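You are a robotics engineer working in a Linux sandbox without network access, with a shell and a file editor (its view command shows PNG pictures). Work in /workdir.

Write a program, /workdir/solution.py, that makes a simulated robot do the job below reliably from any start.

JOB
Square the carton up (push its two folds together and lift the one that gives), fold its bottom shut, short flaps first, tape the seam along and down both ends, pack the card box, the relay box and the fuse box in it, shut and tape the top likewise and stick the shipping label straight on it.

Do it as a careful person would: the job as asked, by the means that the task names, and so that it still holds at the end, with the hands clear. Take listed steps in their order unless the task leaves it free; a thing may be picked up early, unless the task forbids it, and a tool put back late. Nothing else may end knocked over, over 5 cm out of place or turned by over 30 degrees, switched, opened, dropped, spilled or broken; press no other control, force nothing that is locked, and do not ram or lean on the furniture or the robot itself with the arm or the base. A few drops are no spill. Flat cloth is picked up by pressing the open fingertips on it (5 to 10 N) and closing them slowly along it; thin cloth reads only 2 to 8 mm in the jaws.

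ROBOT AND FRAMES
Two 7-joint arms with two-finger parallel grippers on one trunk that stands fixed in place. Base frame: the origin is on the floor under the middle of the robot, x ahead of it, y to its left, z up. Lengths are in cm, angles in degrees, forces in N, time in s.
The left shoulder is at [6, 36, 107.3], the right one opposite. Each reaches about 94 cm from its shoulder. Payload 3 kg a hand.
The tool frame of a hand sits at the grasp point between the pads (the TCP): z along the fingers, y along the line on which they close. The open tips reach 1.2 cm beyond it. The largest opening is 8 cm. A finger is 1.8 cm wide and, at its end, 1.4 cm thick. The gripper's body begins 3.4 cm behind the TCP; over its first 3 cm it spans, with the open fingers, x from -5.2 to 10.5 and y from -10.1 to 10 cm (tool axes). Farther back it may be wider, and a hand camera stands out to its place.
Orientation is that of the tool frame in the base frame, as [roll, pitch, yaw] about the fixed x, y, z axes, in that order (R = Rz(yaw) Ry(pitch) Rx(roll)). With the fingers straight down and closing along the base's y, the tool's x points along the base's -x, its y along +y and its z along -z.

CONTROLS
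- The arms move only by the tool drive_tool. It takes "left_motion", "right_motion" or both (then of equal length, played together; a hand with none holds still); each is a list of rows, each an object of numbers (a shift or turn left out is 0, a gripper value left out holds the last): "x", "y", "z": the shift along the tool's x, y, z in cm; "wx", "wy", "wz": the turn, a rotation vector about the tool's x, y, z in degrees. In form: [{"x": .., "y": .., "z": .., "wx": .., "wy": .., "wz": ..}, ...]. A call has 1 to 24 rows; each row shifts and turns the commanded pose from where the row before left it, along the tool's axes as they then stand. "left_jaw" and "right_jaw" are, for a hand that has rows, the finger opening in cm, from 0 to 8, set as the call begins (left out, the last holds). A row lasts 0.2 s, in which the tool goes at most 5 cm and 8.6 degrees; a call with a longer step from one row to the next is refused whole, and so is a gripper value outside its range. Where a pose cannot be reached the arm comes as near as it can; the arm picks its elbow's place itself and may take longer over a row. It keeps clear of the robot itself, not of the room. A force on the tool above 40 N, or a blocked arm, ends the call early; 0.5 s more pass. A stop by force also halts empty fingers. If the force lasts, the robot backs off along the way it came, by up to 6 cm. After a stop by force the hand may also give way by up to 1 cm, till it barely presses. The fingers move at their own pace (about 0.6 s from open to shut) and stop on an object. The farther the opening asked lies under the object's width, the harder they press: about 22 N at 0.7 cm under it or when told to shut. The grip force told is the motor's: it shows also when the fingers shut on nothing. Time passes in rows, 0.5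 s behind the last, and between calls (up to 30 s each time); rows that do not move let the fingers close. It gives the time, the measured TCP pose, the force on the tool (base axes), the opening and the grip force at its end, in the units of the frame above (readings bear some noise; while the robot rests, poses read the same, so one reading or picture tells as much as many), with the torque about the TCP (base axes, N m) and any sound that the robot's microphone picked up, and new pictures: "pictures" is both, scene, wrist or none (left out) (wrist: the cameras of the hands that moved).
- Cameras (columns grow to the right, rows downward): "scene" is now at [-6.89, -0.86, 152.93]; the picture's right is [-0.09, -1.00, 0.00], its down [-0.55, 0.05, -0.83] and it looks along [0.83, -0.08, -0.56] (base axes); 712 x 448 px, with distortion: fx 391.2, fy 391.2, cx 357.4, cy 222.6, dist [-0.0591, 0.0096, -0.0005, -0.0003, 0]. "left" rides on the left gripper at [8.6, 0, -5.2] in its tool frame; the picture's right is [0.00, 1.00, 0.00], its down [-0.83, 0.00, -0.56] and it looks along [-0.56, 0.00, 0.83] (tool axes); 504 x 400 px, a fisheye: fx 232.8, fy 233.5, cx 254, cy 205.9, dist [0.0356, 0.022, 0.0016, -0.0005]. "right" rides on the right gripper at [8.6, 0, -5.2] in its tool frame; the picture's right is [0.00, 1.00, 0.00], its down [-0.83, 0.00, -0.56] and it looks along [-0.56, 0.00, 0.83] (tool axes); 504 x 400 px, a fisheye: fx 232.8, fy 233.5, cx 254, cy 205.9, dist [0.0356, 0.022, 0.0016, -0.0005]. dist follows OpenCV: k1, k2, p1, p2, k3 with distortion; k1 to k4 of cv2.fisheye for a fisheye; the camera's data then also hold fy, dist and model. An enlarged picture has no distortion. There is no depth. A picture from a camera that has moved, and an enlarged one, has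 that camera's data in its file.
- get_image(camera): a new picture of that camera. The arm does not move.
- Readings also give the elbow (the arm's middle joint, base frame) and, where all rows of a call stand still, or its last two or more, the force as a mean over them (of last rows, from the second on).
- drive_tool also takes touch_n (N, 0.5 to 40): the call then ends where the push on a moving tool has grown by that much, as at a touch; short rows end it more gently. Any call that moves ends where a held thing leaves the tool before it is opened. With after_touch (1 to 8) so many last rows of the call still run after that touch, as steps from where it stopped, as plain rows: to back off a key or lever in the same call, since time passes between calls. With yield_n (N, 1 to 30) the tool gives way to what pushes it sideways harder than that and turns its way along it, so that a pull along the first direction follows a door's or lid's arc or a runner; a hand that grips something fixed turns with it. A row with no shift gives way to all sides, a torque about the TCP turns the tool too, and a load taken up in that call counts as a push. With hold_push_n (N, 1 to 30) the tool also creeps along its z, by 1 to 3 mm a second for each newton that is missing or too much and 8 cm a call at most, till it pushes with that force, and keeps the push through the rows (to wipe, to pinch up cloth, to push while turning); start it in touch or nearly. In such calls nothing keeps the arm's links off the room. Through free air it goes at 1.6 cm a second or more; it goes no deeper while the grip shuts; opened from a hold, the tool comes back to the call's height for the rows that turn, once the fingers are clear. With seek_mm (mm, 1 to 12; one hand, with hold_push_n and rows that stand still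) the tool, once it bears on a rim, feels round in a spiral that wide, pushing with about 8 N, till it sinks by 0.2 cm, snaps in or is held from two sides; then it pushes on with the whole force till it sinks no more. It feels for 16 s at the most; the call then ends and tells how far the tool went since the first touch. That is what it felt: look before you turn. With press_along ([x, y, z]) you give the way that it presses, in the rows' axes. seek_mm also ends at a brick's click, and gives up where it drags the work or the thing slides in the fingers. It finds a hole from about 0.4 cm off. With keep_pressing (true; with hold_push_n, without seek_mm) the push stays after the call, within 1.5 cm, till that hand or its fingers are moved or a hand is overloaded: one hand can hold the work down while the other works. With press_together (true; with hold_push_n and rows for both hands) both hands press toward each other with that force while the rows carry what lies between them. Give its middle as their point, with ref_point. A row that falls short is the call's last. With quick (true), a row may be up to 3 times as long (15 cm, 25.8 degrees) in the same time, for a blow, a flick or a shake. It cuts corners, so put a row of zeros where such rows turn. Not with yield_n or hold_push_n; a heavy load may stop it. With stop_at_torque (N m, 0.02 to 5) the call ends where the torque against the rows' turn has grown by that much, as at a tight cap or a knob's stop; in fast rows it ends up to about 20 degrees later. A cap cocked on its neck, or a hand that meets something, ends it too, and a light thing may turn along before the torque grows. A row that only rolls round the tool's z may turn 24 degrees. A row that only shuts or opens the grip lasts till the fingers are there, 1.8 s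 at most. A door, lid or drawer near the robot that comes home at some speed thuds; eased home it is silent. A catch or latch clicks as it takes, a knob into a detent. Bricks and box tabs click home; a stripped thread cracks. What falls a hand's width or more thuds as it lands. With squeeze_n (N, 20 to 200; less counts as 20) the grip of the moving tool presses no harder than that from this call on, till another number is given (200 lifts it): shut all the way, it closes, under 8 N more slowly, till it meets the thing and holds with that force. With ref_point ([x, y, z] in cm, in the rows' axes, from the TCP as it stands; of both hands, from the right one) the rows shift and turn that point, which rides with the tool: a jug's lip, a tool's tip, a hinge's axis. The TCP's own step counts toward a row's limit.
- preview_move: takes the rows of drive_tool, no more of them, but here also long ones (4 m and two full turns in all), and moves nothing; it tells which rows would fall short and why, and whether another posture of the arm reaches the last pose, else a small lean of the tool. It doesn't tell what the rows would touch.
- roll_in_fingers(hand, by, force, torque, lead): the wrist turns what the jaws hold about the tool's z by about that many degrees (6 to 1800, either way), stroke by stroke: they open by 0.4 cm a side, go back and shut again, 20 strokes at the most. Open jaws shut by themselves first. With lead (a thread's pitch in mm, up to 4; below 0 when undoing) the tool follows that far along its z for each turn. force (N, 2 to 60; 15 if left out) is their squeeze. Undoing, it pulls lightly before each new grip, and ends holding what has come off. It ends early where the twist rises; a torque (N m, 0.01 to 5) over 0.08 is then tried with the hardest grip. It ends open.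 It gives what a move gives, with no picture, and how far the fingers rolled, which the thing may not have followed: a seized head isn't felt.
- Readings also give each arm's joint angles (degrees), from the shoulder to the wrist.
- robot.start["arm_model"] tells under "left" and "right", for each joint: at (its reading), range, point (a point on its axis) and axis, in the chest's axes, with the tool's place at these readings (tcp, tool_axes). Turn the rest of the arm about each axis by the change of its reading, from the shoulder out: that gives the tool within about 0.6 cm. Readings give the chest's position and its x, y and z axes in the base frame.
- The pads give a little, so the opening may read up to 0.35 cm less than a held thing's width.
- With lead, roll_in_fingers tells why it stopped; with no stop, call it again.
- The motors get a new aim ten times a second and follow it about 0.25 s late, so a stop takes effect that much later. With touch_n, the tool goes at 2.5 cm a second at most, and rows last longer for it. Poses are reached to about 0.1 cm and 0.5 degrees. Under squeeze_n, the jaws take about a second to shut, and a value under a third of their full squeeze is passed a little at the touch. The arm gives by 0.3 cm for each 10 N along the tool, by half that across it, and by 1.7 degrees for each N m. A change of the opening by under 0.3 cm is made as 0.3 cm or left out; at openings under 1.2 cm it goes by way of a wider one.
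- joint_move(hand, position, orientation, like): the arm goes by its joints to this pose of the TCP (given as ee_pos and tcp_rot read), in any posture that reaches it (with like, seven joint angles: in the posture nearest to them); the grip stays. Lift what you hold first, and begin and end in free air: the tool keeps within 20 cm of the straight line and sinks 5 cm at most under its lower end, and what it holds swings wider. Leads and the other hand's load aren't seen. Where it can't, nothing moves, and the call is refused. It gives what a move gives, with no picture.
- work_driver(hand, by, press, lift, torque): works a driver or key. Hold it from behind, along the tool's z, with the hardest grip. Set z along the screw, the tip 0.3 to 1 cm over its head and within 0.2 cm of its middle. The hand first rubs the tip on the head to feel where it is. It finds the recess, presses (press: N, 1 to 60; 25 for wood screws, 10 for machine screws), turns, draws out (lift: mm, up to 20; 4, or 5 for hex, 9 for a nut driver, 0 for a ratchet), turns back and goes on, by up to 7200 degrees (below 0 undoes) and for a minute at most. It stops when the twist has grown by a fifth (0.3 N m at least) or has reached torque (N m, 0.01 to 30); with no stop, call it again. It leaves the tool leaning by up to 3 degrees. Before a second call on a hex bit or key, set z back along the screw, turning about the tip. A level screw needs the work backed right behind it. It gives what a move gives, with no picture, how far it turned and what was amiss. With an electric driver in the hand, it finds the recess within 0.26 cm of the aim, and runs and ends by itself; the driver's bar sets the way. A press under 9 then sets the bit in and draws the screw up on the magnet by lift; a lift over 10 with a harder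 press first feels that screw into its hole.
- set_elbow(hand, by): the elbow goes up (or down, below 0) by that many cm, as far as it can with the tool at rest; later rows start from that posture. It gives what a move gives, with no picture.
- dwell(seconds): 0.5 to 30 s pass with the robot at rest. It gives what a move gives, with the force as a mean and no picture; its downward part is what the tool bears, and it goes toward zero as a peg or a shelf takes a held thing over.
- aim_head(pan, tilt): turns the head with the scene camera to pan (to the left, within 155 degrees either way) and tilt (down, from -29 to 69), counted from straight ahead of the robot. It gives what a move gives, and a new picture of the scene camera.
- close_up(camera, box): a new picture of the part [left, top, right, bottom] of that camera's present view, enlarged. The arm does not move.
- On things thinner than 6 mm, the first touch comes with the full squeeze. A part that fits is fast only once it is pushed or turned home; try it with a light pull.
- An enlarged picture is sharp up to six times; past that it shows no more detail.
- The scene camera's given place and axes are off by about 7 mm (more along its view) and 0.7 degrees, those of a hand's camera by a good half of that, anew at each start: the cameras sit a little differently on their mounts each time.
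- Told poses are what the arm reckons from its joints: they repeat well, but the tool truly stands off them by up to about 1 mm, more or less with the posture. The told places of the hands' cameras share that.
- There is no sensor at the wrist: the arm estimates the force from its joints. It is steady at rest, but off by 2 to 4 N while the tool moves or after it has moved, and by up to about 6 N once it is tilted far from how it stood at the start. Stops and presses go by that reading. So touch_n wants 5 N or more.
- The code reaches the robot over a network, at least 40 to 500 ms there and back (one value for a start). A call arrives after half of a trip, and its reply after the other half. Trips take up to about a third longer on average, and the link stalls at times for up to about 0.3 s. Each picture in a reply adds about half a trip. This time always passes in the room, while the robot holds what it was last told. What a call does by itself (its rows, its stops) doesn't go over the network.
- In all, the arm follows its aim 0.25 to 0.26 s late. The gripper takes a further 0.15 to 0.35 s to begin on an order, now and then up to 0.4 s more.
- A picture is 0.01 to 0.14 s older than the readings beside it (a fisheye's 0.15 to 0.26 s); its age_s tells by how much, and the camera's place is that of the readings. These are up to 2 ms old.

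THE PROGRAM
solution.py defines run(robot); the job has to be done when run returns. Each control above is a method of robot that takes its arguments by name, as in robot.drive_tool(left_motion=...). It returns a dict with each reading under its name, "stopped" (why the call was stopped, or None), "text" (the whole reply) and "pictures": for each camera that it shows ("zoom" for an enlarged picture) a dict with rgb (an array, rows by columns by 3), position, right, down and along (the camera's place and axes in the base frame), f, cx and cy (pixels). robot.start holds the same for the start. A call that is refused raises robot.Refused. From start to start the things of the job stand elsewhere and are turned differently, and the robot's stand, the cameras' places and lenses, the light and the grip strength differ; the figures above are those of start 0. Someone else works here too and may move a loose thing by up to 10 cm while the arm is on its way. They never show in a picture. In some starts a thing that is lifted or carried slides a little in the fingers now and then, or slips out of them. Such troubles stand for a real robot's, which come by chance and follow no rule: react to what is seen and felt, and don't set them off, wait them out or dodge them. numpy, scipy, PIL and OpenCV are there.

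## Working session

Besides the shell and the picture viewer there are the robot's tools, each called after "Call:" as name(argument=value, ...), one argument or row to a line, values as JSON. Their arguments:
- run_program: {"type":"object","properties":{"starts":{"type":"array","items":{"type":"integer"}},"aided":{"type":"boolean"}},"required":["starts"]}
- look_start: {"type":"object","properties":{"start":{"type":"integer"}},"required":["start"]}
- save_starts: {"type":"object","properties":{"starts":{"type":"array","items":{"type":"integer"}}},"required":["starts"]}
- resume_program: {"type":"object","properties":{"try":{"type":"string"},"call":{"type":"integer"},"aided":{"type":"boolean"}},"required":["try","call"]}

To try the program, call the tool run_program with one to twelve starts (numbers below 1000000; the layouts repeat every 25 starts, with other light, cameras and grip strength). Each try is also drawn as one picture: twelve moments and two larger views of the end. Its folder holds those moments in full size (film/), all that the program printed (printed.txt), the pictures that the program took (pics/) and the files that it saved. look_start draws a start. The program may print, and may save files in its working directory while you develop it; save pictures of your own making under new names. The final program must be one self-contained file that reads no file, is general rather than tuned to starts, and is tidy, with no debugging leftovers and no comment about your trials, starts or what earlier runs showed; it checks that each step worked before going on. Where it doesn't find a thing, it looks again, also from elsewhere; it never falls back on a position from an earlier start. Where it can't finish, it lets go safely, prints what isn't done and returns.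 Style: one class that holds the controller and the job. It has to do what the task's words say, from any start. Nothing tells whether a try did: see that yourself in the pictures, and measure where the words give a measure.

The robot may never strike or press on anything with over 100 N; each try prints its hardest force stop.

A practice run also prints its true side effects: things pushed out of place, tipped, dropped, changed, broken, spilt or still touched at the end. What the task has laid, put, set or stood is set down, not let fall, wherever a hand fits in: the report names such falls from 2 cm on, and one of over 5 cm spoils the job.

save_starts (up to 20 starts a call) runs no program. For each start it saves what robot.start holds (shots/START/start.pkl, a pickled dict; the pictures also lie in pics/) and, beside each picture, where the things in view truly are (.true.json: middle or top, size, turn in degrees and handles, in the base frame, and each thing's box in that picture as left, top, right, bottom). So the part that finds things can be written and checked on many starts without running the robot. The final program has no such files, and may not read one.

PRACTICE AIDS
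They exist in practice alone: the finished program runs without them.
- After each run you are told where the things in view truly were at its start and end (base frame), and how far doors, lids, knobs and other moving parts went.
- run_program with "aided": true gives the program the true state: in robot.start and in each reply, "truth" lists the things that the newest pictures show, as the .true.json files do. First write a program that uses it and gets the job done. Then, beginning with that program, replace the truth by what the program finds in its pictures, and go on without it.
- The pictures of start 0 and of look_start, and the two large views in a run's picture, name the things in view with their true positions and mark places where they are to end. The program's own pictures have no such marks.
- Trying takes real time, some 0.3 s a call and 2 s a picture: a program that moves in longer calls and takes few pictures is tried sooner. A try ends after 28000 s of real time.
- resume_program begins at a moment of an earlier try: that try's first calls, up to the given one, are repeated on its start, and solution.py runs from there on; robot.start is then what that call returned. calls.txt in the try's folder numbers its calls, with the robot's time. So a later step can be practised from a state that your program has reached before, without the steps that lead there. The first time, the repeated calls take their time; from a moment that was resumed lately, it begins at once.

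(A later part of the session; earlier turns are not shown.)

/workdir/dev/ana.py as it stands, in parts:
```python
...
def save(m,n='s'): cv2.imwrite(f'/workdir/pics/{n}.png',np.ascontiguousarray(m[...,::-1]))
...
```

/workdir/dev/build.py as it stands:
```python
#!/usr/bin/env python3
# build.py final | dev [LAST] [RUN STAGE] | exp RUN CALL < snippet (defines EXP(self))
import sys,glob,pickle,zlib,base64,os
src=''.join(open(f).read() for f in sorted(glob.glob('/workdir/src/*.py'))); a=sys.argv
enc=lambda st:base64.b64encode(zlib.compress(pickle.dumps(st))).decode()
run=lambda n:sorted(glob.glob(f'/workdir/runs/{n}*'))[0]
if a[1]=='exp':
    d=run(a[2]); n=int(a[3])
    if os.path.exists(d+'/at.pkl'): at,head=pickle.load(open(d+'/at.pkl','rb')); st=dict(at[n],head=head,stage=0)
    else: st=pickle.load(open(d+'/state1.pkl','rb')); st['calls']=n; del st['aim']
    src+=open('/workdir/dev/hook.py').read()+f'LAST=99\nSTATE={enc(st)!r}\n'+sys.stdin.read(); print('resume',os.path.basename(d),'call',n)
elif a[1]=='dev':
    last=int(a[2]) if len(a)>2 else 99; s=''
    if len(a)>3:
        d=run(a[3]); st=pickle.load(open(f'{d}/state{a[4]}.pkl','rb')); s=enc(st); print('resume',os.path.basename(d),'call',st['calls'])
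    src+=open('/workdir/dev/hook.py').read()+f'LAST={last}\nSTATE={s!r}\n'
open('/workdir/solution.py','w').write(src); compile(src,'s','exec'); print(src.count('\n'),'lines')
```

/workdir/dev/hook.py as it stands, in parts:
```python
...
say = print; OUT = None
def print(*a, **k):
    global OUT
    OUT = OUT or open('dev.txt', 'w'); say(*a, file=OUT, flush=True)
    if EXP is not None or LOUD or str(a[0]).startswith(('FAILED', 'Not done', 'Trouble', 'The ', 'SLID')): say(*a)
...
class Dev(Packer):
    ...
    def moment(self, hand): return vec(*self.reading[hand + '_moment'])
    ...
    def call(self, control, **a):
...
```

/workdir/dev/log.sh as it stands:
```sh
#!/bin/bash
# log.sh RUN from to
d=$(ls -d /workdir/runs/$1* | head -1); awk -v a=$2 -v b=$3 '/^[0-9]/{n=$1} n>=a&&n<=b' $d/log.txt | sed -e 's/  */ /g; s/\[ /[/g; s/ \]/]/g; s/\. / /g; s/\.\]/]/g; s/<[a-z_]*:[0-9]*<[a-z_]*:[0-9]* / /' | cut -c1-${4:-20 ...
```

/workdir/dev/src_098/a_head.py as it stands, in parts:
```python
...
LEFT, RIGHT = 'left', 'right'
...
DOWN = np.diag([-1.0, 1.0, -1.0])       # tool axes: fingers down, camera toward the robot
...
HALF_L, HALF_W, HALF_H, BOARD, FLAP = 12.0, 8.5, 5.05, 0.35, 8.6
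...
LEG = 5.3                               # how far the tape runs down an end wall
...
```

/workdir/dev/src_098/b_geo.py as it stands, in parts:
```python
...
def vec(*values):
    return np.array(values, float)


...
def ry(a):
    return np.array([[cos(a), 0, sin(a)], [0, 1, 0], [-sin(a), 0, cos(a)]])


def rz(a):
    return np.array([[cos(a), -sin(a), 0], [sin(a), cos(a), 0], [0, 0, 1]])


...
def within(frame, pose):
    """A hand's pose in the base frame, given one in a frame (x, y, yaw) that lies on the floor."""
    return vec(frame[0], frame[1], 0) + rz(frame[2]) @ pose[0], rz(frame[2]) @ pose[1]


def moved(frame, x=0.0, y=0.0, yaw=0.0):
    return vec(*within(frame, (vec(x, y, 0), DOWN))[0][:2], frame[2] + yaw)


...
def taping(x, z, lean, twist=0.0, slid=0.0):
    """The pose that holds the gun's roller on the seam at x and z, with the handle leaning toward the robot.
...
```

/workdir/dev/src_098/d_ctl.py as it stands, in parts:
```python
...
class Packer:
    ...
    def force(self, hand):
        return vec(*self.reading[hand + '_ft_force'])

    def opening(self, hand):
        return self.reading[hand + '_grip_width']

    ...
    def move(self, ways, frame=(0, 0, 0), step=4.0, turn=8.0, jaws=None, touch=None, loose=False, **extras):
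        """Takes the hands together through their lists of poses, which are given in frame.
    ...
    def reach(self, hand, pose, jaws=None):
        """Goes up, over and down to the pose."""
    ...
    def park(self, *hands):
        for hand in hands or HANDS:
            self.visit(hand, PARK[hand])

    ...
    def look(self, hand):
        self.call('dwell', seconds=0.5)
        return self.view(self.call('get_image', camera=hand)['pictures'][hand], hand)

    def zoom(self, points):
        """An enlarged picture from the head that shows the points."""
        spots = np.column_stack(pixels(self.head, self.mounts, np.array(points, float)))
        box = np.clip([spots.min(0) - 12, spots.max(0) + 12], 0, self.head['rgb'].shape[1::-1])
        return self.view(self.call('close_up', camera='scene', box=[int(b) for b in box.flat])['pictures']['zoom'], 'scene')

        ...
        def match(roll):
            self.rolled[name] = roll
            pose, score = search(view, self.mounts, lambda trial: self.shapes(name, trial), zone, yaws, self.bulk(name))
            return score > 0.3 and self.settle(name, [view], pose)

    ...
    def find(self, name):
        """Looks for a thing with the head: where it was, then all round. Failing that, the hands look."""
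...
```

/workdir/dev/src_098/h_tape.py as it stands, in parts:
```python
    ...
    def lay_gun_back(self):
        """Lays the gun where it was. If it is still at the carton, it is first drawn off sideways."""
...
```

View /workdir/runs/099_start33/film.png

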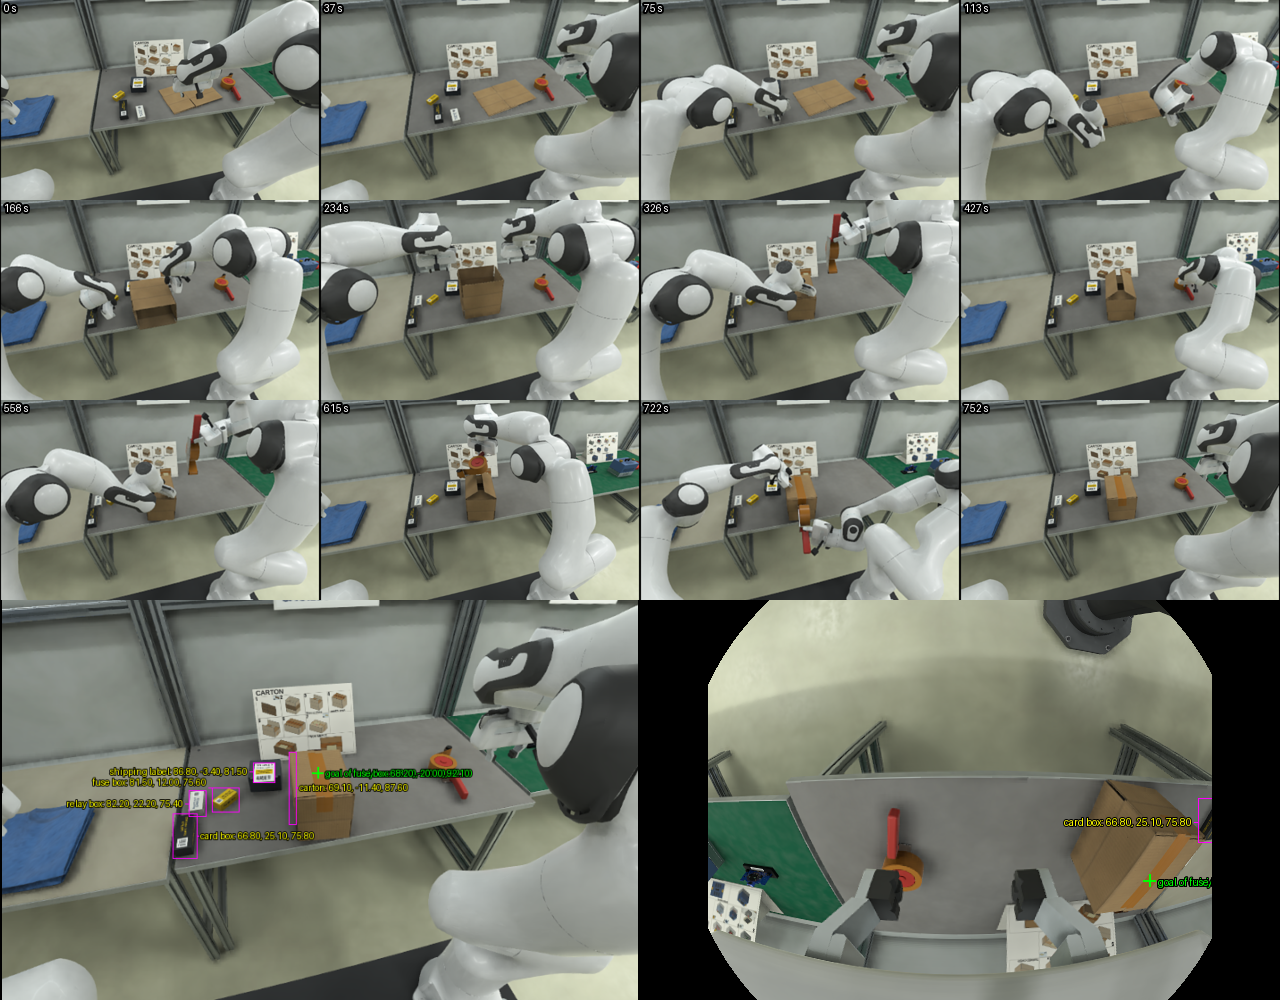

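```bash
cd /workdir && cat > dev/tapes.py <<'E'
import sys,re,glob,numpy as np
for d in sorted(glob.glob('/workdir/runs/%s*'%sys.argv[1])):
    rows=[]
    for l in open(d+'/log.txt'):
        if l[0]==' ':
            if rows: rows[-1]['h']+=('R' if 'rip' in l else '')+('S' if 'snap' in l else '')+('O' if 'out of reach' in l else '')
            continue
        m=re.match(r'(\d+) (\w) (\S+) (\w) \[(.*?)\] F\[(.*?)\] M\[(.*?)\] w(\S+)',l)
        rows.append(dict(n=int(m[1]),c=m[3],hand=m[4],p=np.array(m[5].split(),float),F=np.array(m[6].split(),float),w=float(m[8]),h=''))
    out='';last=-9
    for i,r in enumerate(rows):
        if 'lay_tape' not in r['c'] or r['c'].startswith(('swing','reach')): continue
        if r['n']-last>5 and out: print(d[-7:],out); out=''
        last=r['n']; nxt=rows[i+1]['c'] if i+1<len(rows) else ''
        if r['hand']=='l': out+=' L%d'%r['F'][2] if r['F'][2]>3 else ''
        elif r['c'].startswith('press'):
            if not rows[i-1]['c'].startswith('press'): p0=rows[i-1]['p']; F0=rows[i-1]['F']; hh=''
            hh+=r['h']
            if not nxt.startswith('press'): k=0 if r['p'][0]<60 else 2; out+=' P(%.1f %d>%d%s)'%(abs(r['p']-p0)[k],F0[k],r['F'][k],hh)
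        else: out+=' %d%s'%(r['F'][0],r['h'])
    print(d[-7:],out)
E
python3 dev/tapes.py 099
```

```text
start25  L11 2 1 2 7R 6R 1 P(0.8 -6>3R) 3R L8 4R 2 -1 P(2.3 -1>-6R)
start25  L8 1 1 3 7R 6R 2 P(0.7 -6>2R) 4R L8 3R 1 2 P(0.5 2>-6R) -5R 1S
start25  L10 2 1 2 7R 7R 2 P(0.9 -6>2R) 2R L8 1R 1 2 P(0.3 2>-6R) -5RS 2S
start27  L9 1 1 1R 7 4R 0 P(0.9 -4>5R) 2R L8 2R -1O -1 P(0.7 -1>-8R) -7R -1S
start27  L10 0 0 1 6R 5R 1 P(0.8 -4>5R) 2R L8 2R 0 0 P(0.6 0>-8R) -8RS -1S
start28  L6 -1 -1 -2 4R 4R -2 P(0.8 -5>4R) 0R L7 2R 0 0 P(0.5 0>-7R) -4R -2S
start28  L8 0 0 0 6R 5R 0 P(0.8 -5>4R) 1R L9 2R 2 0 P(0.6 0>-8R) -6RS 1S
start30  L9 0 0 1 5R 4R 1 P(0.8 -6>3R) 2R L6 2R 1 1 P(1.0 1>-6R) -7R 0S
start30  L9 0 0 0 4R 4R 1 P(1.0 -8>1R) 2R L5 2R 2 2 P(0.5 2>-8R) -6RS 0S
start33  L10 2 2 3 4R 4 6R 4 6 6
start33  L11 2 2 5 6 4 5R 5 6 5
start33  L10 3 1 5 5 5 7R 7 6R 5
start33  L10 2 1 6 6 4R 2 P(0.8 -3>7RS) 3R L11 0R 0 0 P(1.9 0>-7R) -5R 2S
start38  L11 0 0 0 6R 5R 0 P(0.8 -5>5R) 2R L10 2R 0 0 P(0.7 0>-7R) -5R 0S
start38  L12 0 2 2 7R 6R 0 P(0.8 -4>6R) 2R L9 0R 0 1 P(0.6 1>-7R) -6R 1S
start39  L9 -5 -4 0 4R 4R -3 P(0.8 -7>2R) -1R L6 -1R -5 -4 P(0.8 -4>-11R) -10R -4S
start39  L8 -2 -2 -4 3R 3R -4 P(0.9 -9>0R) 0R L6 -1R -3 -4 P(0.4 -4>-12R) -9RS -4S
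start41  L11 -1 0 1 5R 3R -1 P(0.8 -4>6R) 1R L8 0R 0 -1 P(1.1 -1>-9R) -8R -2S
start41  L10 -2 -1 1 3R 5R 0 P(0.8 -5>3R) 0R L8 2R -1 0 P(0.1 0>-9R) -8R -2S
start43  L12 2 2 2 7R 6R 1 P(0.8 -4>4R) 2R L10 3R 2 2 P(0.7 2>-6R) -3R 0S
start43  L11 2 2 2 8R 6R 3 P(0.8 -5>3R) 2R L10 3R 1 2 P(0.4 2>-5R) -6R 0S
start44  L9 2 0 1 6R 6R 1 P(0.7 -9>1R) 3R L10 2R 1 2 P(0.7 2>-6R) -2R 2S
start44  L9 1 2 1 7R 6RS 2 P(0.7 -10>-2R) 2R L9 2R 1 2 P(0.4 2>-6R) -6RS 0S
start45  L10 1 1 2 7R 7R 2 P(0.7 -6>2R) 4R L7 2R 2 1 P(1.0 1>-6R) -5R 0S
start45  L9 2 1 2 6R 7R 2 P(0.7 -5>3R) 4R L7 4R 2 0 P(0.5 0>-8R) -8RS 1S
start46  L14 -2 -3 -2 -1R 2R -2 P(0.7 -4>6R) -1R L4 L12 1R -4 -4 P(0.9 -4>-13R) -10R -4S
start46  L15 -1 1 -2 2R 1 3RS 3RS -2 P(0.7 -2>6R) 0R L4 L13 3R 0 -2 P(0.3 -2>-11R) -12RS -3S
```

```bash
cd /workdir && cat dev/last.py | head -20; ls runs/099_start33/pics | tail -8; python3 dev/last.py 099_start33 zoom:2:500 right:2:400; sed -n 200,210p runs/099_start33/calls.txt
```

```text
# last.py RUN pattern:n[:width] ... -> pics/s.png, the last n pictures of each pattern side by side
from PIL import Image; import glob,sys
ims=[]
for a in sys.argv[2:]:
    p,n,*w=a.split(':'); fs=sorted(glob.glob(f'/workdir/runs/{sys.argv[1]}*/pics/*{p}.png'))
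    for f in (fs[-int(n):] if n[0]!='@' else [fs[-int(n[1:])]]):
        i=Image.open(f); k=int(w[0]) if w else 500; ims.append(i.resize((k,int(k*i.height/i.width)),Image.LANCZOS))
x=y=h=0; P=[]
for i in ims:
    if x+i.width>1520: x,y,h=0,y+h,0
    P.append((i,x,y)); x+=i.width; h=max(h,i.height)
W=Image.new('RGB',(max(x+i.width for i,x,_ in P),y+h))
for i,x,y in P: W.paste(i,(x,y))
W.save('/workdir/pics/s.png')
510_zoom.json
510_zoom.png
511_zoom.json
511_zoom.png
512_scene.json
512_scene.png
516_scene.json
516_scene.png
200 326.1 s drive_tool
201 329.3 s drive_tool
202 331.6 s drive_tool
203 332.6 s drive_tool
204 335.1 s drive_tool
205 336.9 s drive_tool
206 339.5 s drive_tool
207 341.3 s drive_tool
208 343.9 s drive_tool
209 347.4 s drive_tool
210 347.4 s get_image
```

View /workdir/pics/s.png

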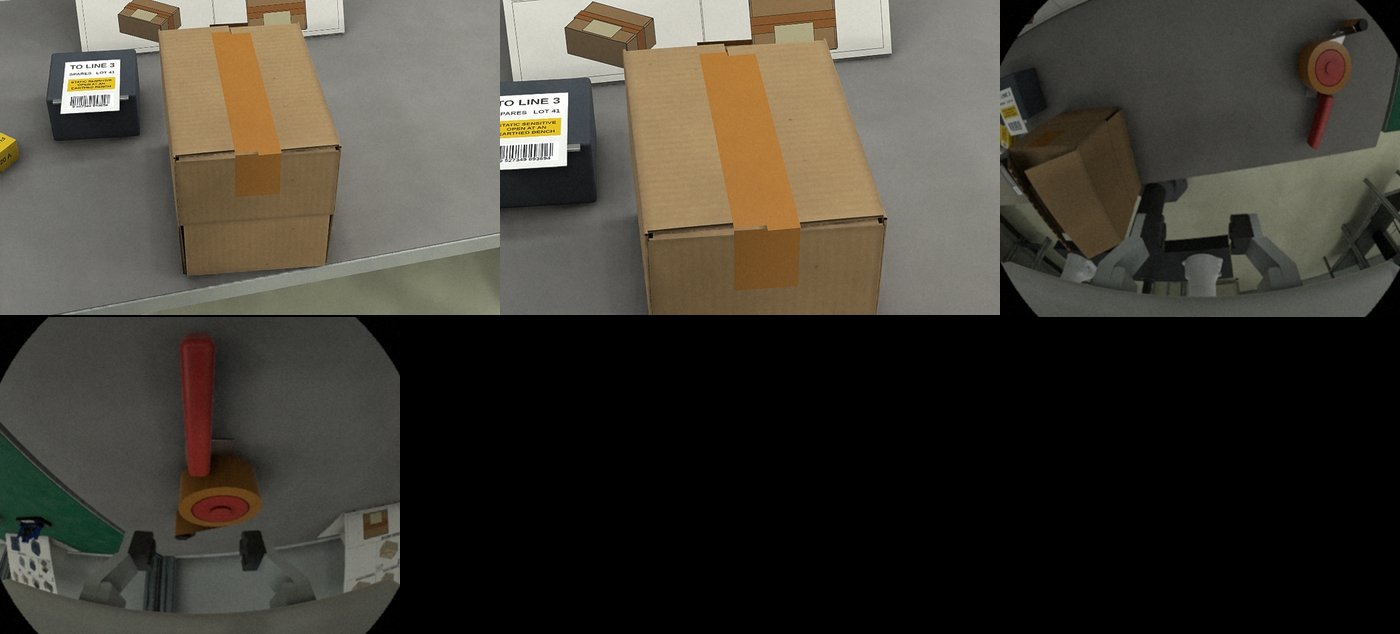

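```bash
cd /workdir && python3 - <<'E'
from PIL import Image, ImageDraw; import glob
ds=sorted(glob.glob('runs/099_*')); W=Image.new('RGB',(1520,3*330))
for i,d in enumerate(ds):
    fs=sorted(glob.glob(d+'/pics/*zoom.png')); im=Image.open(fs[-3] if '33' not in d else fs[-2]); im.thumbnail((380,330),Image.LANCZOS); ImageDraw.Draw(im).text((4,4),d[-2:],fill='red'); W.paste(im,(i%4*380,i//4*330))
W.save('pics/s.png')
E
```

```text
(no output)
```

View /workdir/pics/s.png

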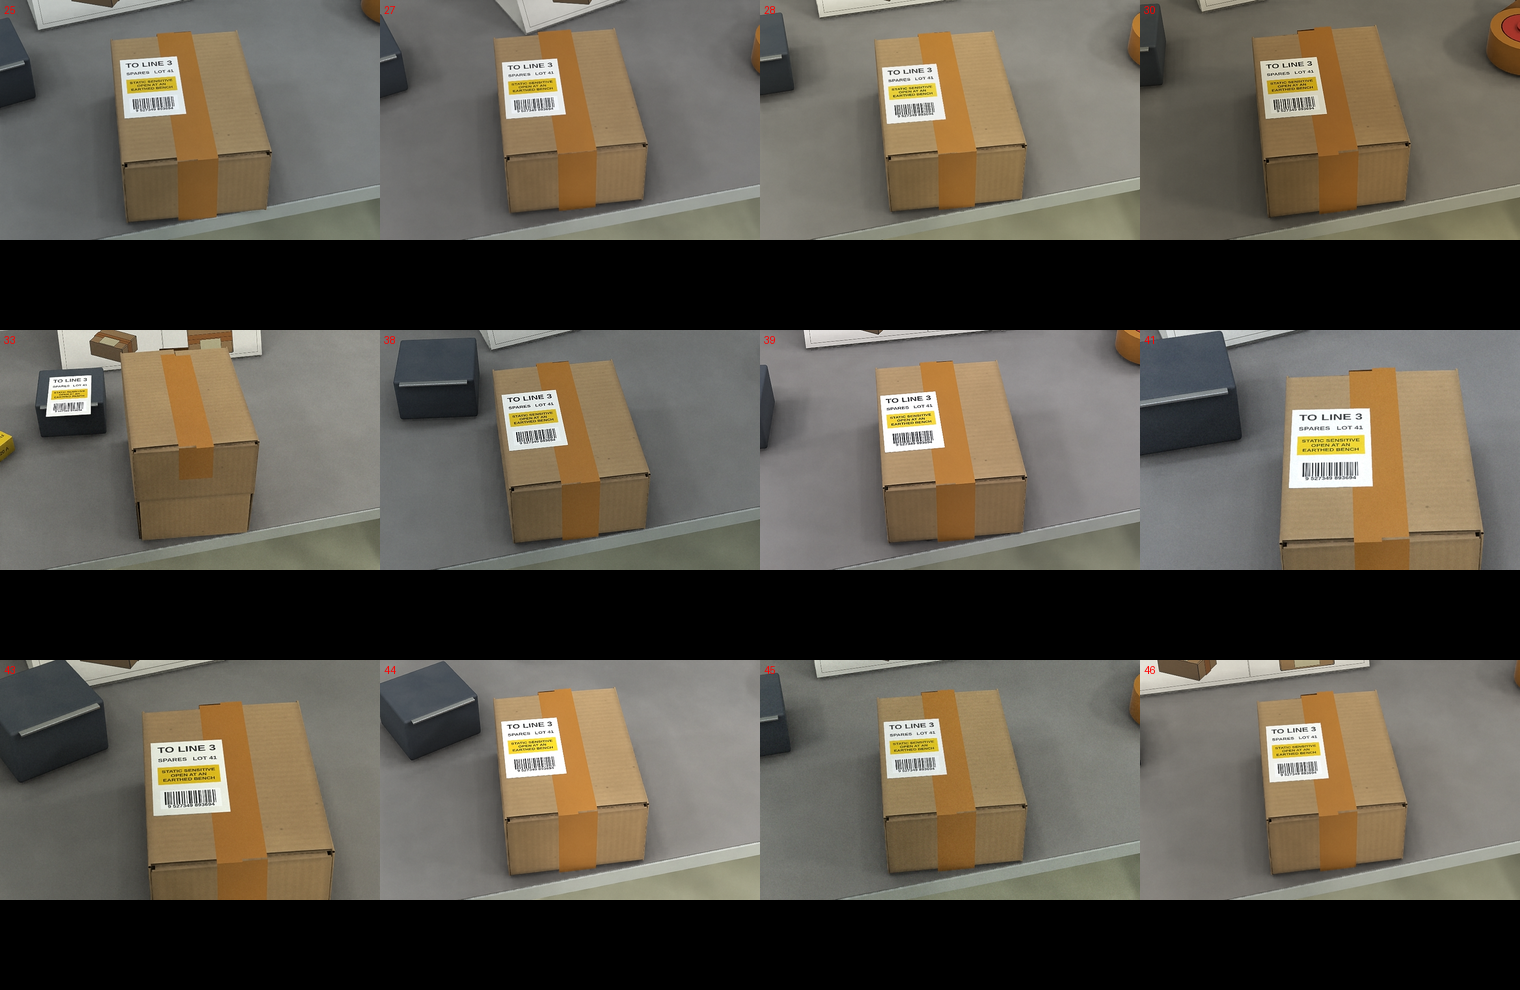

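```bash
cd /workdir && cat > dev/x_far.py <<'E'
def farview(self, tag=''):
    self.park(); self.find('carton')
    self.reach(RIGHT, (vec(91, -44, 100), ry(-25) @ rz(125) @ DOWN)); self.look(RIGHT); print('far view', tag, self.calls); self.park()
def stepper(self):
    carton = self.things['carton']; top = self.rim + 0.2
    def go(x, z, lean, twist=0, step=0.8, say=True):
        self.heard = ''
        self.move({RIGHT: [taping(x, top + z, lean, twist)]}, carton, step, 4)
        print('x%.1f z%.1f lean%.0f tw%.0f' % (x, z, lean, twist), self.force(RIGHT).round(1), self.moment(RIGHT), 'w', self.opening(RIGHT), 'ff', self.reading['right_finger_force'], self.heard)
    return go, HALF_L + BOARD + 1.2
def print(*a, **k):
    global OUT
    OUT = OUT or open('dev.txt', 'w'); say(*a, file=OUT, flush=True)
    if not str(a[0]).startswith(('   fit', '   search', '   at trouble')): say(*a)
E
(cat dev/x_far.py; cat <<'E'
def EXP(self):
    go, end = stepper(self)
    go(end, -LEG, -1, 0); go(end, -LEG, -1, 2)
    for z, tw in zip((-4.4, -3.5, -2.6, -1.7, -0.7), (4, 6, 8, 10, 12)): go(end, z, -1, tw, 0.5)
    go(end + 0.2, -0.7, 0); go(end + 0.2, 1, 0); go(end - 1, 2, 0); go(end - 2.7, 2, 0)
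    for z in (1.6, 1.3, 1.0, 0.8): go(end - 2.7, z, 0)
    go(end - 2.1, 0.9, 0); go(6, 0.9, 0); go(6, 4, 0)
    c = self.things['carton']
    self.move({RIGHT: [within(moved(c, 0, -18), taping(0, self.rim + 8, 0))]}, step=2); self.lay_gun_back(); farview(self)
E
) | python3 dev/build.py exp 099_start33 202
```

```text
resume 099_start33 call 202
1768 lines
```

Call:
resume_program(
  try="099_start33",
  call=202,
  aided=true,
)

```text
start 33: the program ran to its end; ended at 382 s after 34 calls; force stops 0; side effects: none; picture: runs/100_start33/film.png
truly, at the start (base frame, cm): carton middle [73.1, -32.5, 74.2], turned -78.0 degrees; card box middle [66.6, 8.6, 75.8], turned -179.0 degrees; carton inside top [68.7, -33.5, 82.8], turned -78.0 degrees; relay box middle [62.1, -2.2, 75.4], turned 4.0 degrees; fuse box middle [81.5, 12.0, 75.6], turned 134.0 degrees; shipping label middle [86.8, -3.4, 81.5], turned -98.0 degrees; carton left bottom flap middle [63.5, -31.0, 74.9], turned to 0.0 degrees (shut 90.0, open 0.0); carton front bottom flap middle [63.9, -34.5, 74.2], turned to 0.0 degrees (shut 90.0, open 0.0); carton left wall middle [72.3, -29.1, 74.9], turned to 2.0 degrees (shut 90.0, open 0.0); carton back bottom flap middle [67.5, -51.1, 75.2], turned to 0.0 degrees (shut 90.0, open 0.0); carton left top flap middle [81.1, -27.2, 74.9], turned to 0.0 degrees (shut 90.0, open 0.0); carton front top flap middle [82.2, -30.5, 74.2], turned to 0.0 degrees (shut 90.0, open 0.0); carton back wall middle [76.7, -49.1, 75.2], turned to 178.0 degrees (shut 90.0, open 0.0)
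truly, at the end (base frame, cm): carton middle [69.4, -11.2, 87.6], turned 173.0 degrees; card box middle [66.8, 25.1, 75.8], turned -180.0 degrees; carton inside top [68.3, -19.8, 92.1], turned 173.0 degrees; relay box middle [82.2, 22.2, 75.4], turned -1.0 degrees; fuse box middle [81.5, 12.0, 75.6], turned 134.0 degrees; shipping label middle [86.8, -3.4, 81.5], turned -98.0 degrees
truly, parts that move: carton left bottom flap turns from 90 (shut) to 0 (open) degrees: 0 at the start, 0 to 166.6 on the way, 90 at the end; carton front bottom flap turns from 90 (shut) to 0 (open) degrees: 0 at the start, 0 to 90.3 on the way, 53 at the end; carton left wall turns from 90 (shut) to 0 (open) degrees: 2 at the start, 2 to 130.8 on the way, 87.7 at the end; carton back bottom flap turns from 90 (shut) to 0 (open) degrees: 0 at the start, -0.2 to 90.3 on the way, 53.2 at the end; carton left top flap turns from 90 (shut) to 0 (open) degrees: 0 at the start, 0 to 0 on the way, 0 at the end; carton front top flap turns from 90 (shut) to 0 (open) degrees: 0 at the start, 0 to 1.8 on the way, 1.5 at the end; carton back wall turns from 90 (shut) to 0 (open) degrees: 178 at the start, 49.2 to 178 on the way, 92.3 at the end; carton back top flap turns from 90 (shut) to 0 (open) degrees: 0 at the start, -0.3 to 0.7 on the way, 0.2 at the end
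x13.5 z-5.3 lean-1 tw0 [ 3.3 -0.5 -3.8] [-0.25  0.06  0.09] w 2.2 ff 21.2 
x13.5 z-5.3 lean-1 tw2 [ 4.8 -0.6 -4.8] [-0.12 -0.2  -0.03] w 2.24 ff 21.2 
x13.5 z-4.4 lean-1 tw4 [ 6.5 -1.2 -5.4] [ 0.02 -0.1   0.2 ] w 2.28 ff 21.2 
x13.5 z-3.5 lean-1 tw6 [ 5.7 -1.5 -4. ] [-0.25 -0.31  0.04] w 2.36 ff 21.3 
x13.5 z-2.6 lean-1 tw8 [ 6.8 -0.9 -3.3] [-0.26 -0.29  0.08] w 2.43 ff 21.4 
   slid #208 red tape gun [ 0.1  0.6 -0.1] ['<lambda>1709', 'EXP1763', 'go1753']
x13.5 z-1.7 lean-1 tw10 [ 5.9 -0.9 -3. ] [-0.26 -0.33  0.09] w 2.51 ff 20.9 
x13.5 z-0.7 lean-1 tw12 [ 6.1 -0.6 -5.5] [-0.19 -0.42  0.06] w 2.58 ff 20.7 
   slid #210 red tape gun [-0.5 -0.5  0.1] ['<lambda>1709', 'EXP1764', 'go1753']
x13.7 z-0.7 lean0 tw0 [ 3.1 -0.6 -5.2] [0.27 0.18 0.18] w 2.2 ff 20.8 
x13.7 z1.0 lean0 tw0 [ 2.4  0.8 -4. ] [-0.05  0.38  0.1 ] w 2.2 ff 21.0 
x12.5 z2.0 lean0 tw0 [ 2.7 -0.3 -3.5] [0.   0.35 0.17] w 2.2 ff 21.2 
x10.8 z2.0 lean0 tw0 [ 1.9 -0.5 -3.1] [0.08 0.22 0.32] w 2.2 ff 20.9 
x10.8 z1.6 lean0 tw0 [ 1.9 -0.7 -2.1] [0.03 0.09 0.34] w 2.2 ff 21.1 
x10.8 z1.3 lean0 tw0 [ 2.8 -0.2  2.1] [0.11 0.21 0.38] w 2.2 ff 21.1 
x10.8 z1.0 lean0 tw0 [ 3.6 -0.5  8.2] [0.11 0.29 0.39] w 2.2 ff 20.8 
x10.8 z0.8 lean0 tw0 [ 3.2 -1.3 12. ] [0.07 0.53 0.28] w 2.2 ff 21.4 
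x11.4 z0.9 lean0 tw0 [1.8 0.  9.5] [-0.13  0.68  0.28] w 2.24 ff 21.3 
x6.0 z0.9 lean0 tw0 [ 3.8 -0.3  8.5] [0.26 0.36 0.18] w 2.24 ff 21.2 
x6.0 z4.0 lean0 tw0 [ 1.6  0.2 -4.6] [-0.02  0.36  0.23] w 2.2 ff 21.2 
far view  234
== 0 exp: call 236 t 382 real 59 bw=92 bb=53 fb=53 lb=90 rb=90 lw=88 bt=0 ft=2 lt=0
end at stage 1
```

```bash
cd /workdir && grep -c heard runs/100_start33/log.txt; dev/log.sh 100_start33 217 224 150; python3 dev/last.py 100_start33 zoom:1:500 right:1:700
```

```text
0
217 d go:1753<EXP:1765 r [81.7 -22.2 112.5] F[3 -1 12] M[0.07, 0.53, 0.28] w2.20 q[-14 39 17 72 64 74 75]
218 d go:1753<EXP:1766 r [82.3 -22.3 112.4] F[2 0 10] M[-0.13, 0.68, 0.28] w2.24 q[-14 41 17 69 63 75 76]
219 d go:1753<EXP:1766 r [76.9 -21.5 112.4] F[4 -0 8] M[0.26, 0.36, 0.18] w2.24 q[-16 29 18 88 67 72 69]
220 d go:1753<EXP:1766 r [76.9 -21.5 115] F[2 0 -5] M[-0.02, 0.36, 0.23] w2.20 q[-16 28 18 86 66 73 72]
221 d EXP:1768 r [68.5 -38.5 118.8] F[1 1 -3] M[-0.14, 0.29, -0.03] w2.20 q[-30 17 11 95 64 92 66]
222 d lay_gun_back:1342<EXP:1768 r [71.5 -75.5 80.1] F[1 -1 -4] M[-0.01, 0.44, -0.16] w2.20 q[-35 52 4 86 8 25 -28]
223 d lay_gun_back:1343<EXP:1768 r [71.4 -75.4 77] F[1 -1 -4] M[0.0, 0.49, 0.13] w2.20 q[-35 56 5 84 8 22 -29]
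224 d grip:635 r [71.5 -75.4 77.1] F[2 -1 1] M[0.01, 0.41, 0.04] w5.21 q[-35 56 4 84 8 23 -29]
```

View /workdir/pics/s.png

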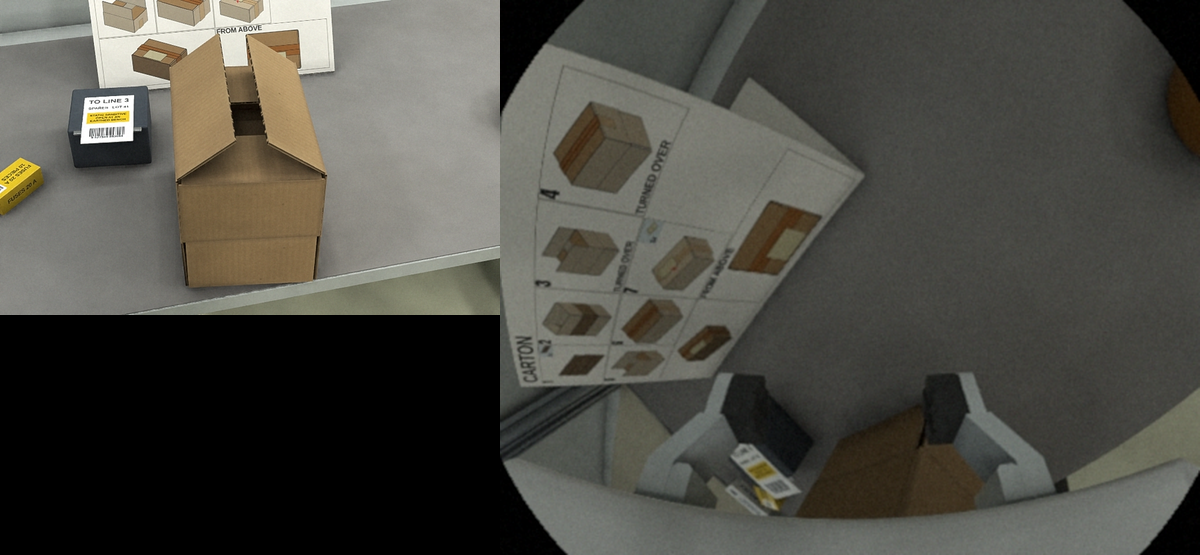

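```bash
cd /workdir && grep -E "fit carton" runs/099_start33/dev.txt | sed -n 8,16p; (cat dev/x_far.py; cat <<'E'
def tell(self):
    self.T.clear(); self.call('get_image', camera='scene'); self.call('get_image', camera=RIGHT)
    t = self.T.get('red tape gun'); print({k: t[k] for k in t if k not in ('name',)} if t else None); self.gun()
    print('carton', self.things['carton'], {k: (self.T[k]['centre'], self.T[k].get('yaw'), self.T[k].get('now')) for k in self.T if 'carton' in k and 'top flap' not in k})
def EXP(self):
    go, end = stepper(self)
    tell(self)
    go(end + 0.4, -0.7, 0); go(end + 0.2, 1, 0); go(end - 1, 2, 0); go(end - 2.7, 2, 0)
    go(end - 2.7, 1.0, 0); tell(self)
    c = self.things['carton']; p = within(c, (vec(end - 2.7, 0, self.rim), DOWN))[0]; self.zoom([p + (3, 7, 8), p - (5, 7, 1)])
    go(6, 0.9, 0); go(2.5, 0.9, 0); self.zoom([p + (3, 7, 8), p - (12, 7, 1)])
E
) | python3 dev/build.py exp 099_start33 202
```

```text
   fit carton r [ 67.7 -19.8  90.4  89.5   0.4  90.1   0.8  85.5] 0.92 
   fit carton s [ 68.1 -20.   -6.7  87.9  -0.   91.1   0.2  90. ] 0.82 
   fit carton l+r [ 67.9 -19.8  -7.5  89.3  -1.4  90.   -1.5  90. ] 0.72 
   fit carton s [ 68.  -19.8  -7.5  88.4  45.   90.4  45.5  90. ] 0.77 
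   fit carton s [ 68.  -19.8  -7.6  88.3  46.1  90.4  45.4  90. ] 0.78 
   fit carton l [ 67.7 -20.1  -7.8  90.8  48.7  90.2  45.2  90. ] 0.74 
   fit carton s [ 67.5 -19.8  -8.7  88.3  45.5  89.9  51.8  90. ] 0.75 
   fit carton s [ 67.6 -19.8  -8.7  88.3  45.8  89.9  51.9  90. ] 0.76 
   fit carton s [ 67.6 -19.9  -8.7  88.3  45.8  89.9  51.8  90. ] 0.75 
resume 099_start33 call 202
1770 lines
```

Call:
resume_program(
  try="099_start33",
  call=202,
  aided=true,
)

```text
start 33: the program ran to its end; ended at 332 s after 4 calls; force stops 0; side effects: sp carton back bottom is still touched; sp carton front bottom is still touched; sp gun is still touched; picture: runs/101_start33/film.png
truly, at the start (base frame, cm): carton middle [73.1, -32.5, 74.2], turned -78.0 degrees; card box middle [66.6, 8.6, 75.8], turned -179.0 degrees; carton inside top [68.7, -33.5, 82.8], turned -78.0 degrees; relay box middle [62.1, -2.2, 75.4], turned 4.0 degrees; fuse box middle [81.5, 12.0, 75.6], turned 134.0 degrees; shipping label middle [86.8, -3.4, 81.5], turned -98.0 degrees; carton left bottom flap middle [63.5, -31.0, 74.9], turned to 0.0 degrees (shut 90.0, open 0.0); carton front bottom flap middle [63.9, -34.5, 74.2], turned to 0.0 degrees (shut 90.0, open 0.0); carton left wall middle [72.3, -29.1, 74.9], turned to 2.0 degrees (shut 90.0, open 0.0); carton back bottom flap middle [67.5, -51.1, 75.2], turned to 0.0 degrees (shut 90.0, open 0.0); carton left top flap middle [81.1, -27.2, 74.9], turned to 0.0 degrees (shut 90.0, open 0.0); carton front top flap middle [82.2, -30.5, 74.2], turned to 0.0 degrees (shut 90.0, open 0.0); carton back wall middle [76.7, -49.1, 75.2], turned to 178.0 degrees (shut 90.0, open 0.0)
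truly, at the end (base frame, cm): carton middle [69.4, -11.2, 87.6], turned 173.0 degrees; card box middle [66.8, 25.1, 75.8], turned -180.0 degrees; carton inside top [68.3, -19.8, 92.1], turned 173.0 degrees; relay box middle [82.2, 22.2, 75.4], turned -1.0 degrees; fuse box middle [81.5, 12.0, 75.6], turned 134.0 degrees; carton right bottom flap middle [60.1, -18.9, 92.3], turned to 89.7 degrees (shut 90.0, open 0.0); red tape gun middle [86.5, -22.9, 101.7], turned -126.0 degrees; carton right wall middle [55.9, -18.2, 87.6], turned to 87.7 degrees (shut 90.0, open 0.0); carton back bottom flap middle [67.1, -24.1, 92.8], turned to 88.8 degrees (shut 90.0, open 0.0); carton front bottom flap middle [68.8, -15.5, 92.8], turned to 89.0 degrees (shut 90.0, open 0.0); carton back wall middle [66.5, -28.3, 87.6], turned to 92.3 degrees (shut 90.0, open 0.0); carton left bottom flap middle [75.8, -20.6, 92.3], turned to 89.7 degrees (shut 90.0, open 0.0); carton right top flap middle [55.9, -18.2, 78.7], turned to 0.1 degrees (shut 90.0, open 0.0); carton left wall middle [80.0, -21.4, 87.6], turned to 87.7 degrees (shut 90.0, open 0.0); carton back top flap middle [66.5, -28.3, 78.3], turned to -0.0 degrees (shut 90.0, open 0.0); carton front top flap middle [69.4, -11.3, 78.3], turned to 1.5 degrees (shut 90.0, open 0.0)
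truly, parts that move: carton left bottom flap turns from 90 (shut) to 0 (open) degrees: 0 at the start, 0 to 89.7 on the way, 89.7 at the end; carton front bottom flap turns from 90 (shut) to 0 (open) degrees: 0 at the start, 0 to 89 on the way, 89 at the end; carton left wall turns from 90 (shut) to 0 (open) degrees: 2 at the start, 2 to 87.7 on the way, 87.7 at the end; carton back bottom flap turns from 90 (shut) to 0 (open) degrees: 0 at the start, 0 to 88.8 on the way, 88.8 at the end; carton left top flap turns from 90 (shut) to 0 (open) degrees: 0 at the start, 0 to 0 on the way, 0 at the end; carton front top flap turns from 90 (shut) to 0 (open) degrees: 0 at the start, 0 to 1.5 on the way, 1.5 at the end; carton back wall turns from 90 (shut) to 0 (open) degrees: 178 at the start, 92.3 to 178 on the way, 92.3 at the end; carton right bottom flap turns from 90 (shut) to 0 (open) degrees: 89.7 at the start, 89.7 to 89.7 on the way, 89.7 at the end
{'centre': [86.5, -22.9, 101.7], 'size': [30.7, 12.5, 5.8], 'yaw': -127.0, 'tilt': 89, 'foot_top_z': [86.2, 117.2], 'handles': [[84.9, -22.5, 111.1]]}
   gun centre off [-0.11  0.07  0.25] handle [-0.14  0.01  0.05]
FAILED exp KeyError('centre') [('work', 1716), ('<lambda>', 1709), ('EXP', 1766), ('tell', 1763)]
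bw=92 rb=90 bb=89 fb=89 lb=90 lw=88 rw=88 rt=0 bt=-0 ft=2
end at stage 6
```

```bash
cd /workdir && (cat dev/x_far.py; cat <<'E'
def EXP(self):
    self.things['carton'] = moved(self.things['carton'], 0, 0.8)
    go, end = stepper(self)
    go(end + 0.8, -LEG, -1, 0); go(end, -LEG, -1, 0); go(end, -LEG, -1, 2)
    for z, tw in zip((-4.4, -3.5, -2.6, -1.7, -0.7), (4, 6, 8, 10, 12)): go(end, z, -1, tw, 0.5)
    go(end + 0.2, -0.7, 0); go(end + 0.2, 1, 0); go(end - 1, 2, 0); go(end - 2.7, 2, 0)
    for z in (1.6, 1.3, 1.0, 0.8): go(end - 2.7, z, 0)
    go(end - 2.1, 0.9, 0); go(6, 0.9, 0); go(6, 4, 0)
    c = self.things['carton']; p = within(c, (vec(end - 2.7, 0, self.rim), DOWN))[0]; self.zoom([p + (3, 7, 8), p - (12, 7, 1)])
E
) | python3 dev/build.py exp 099_start33 202
```

```text
resume 099_start33 call 202
1768 lines
```

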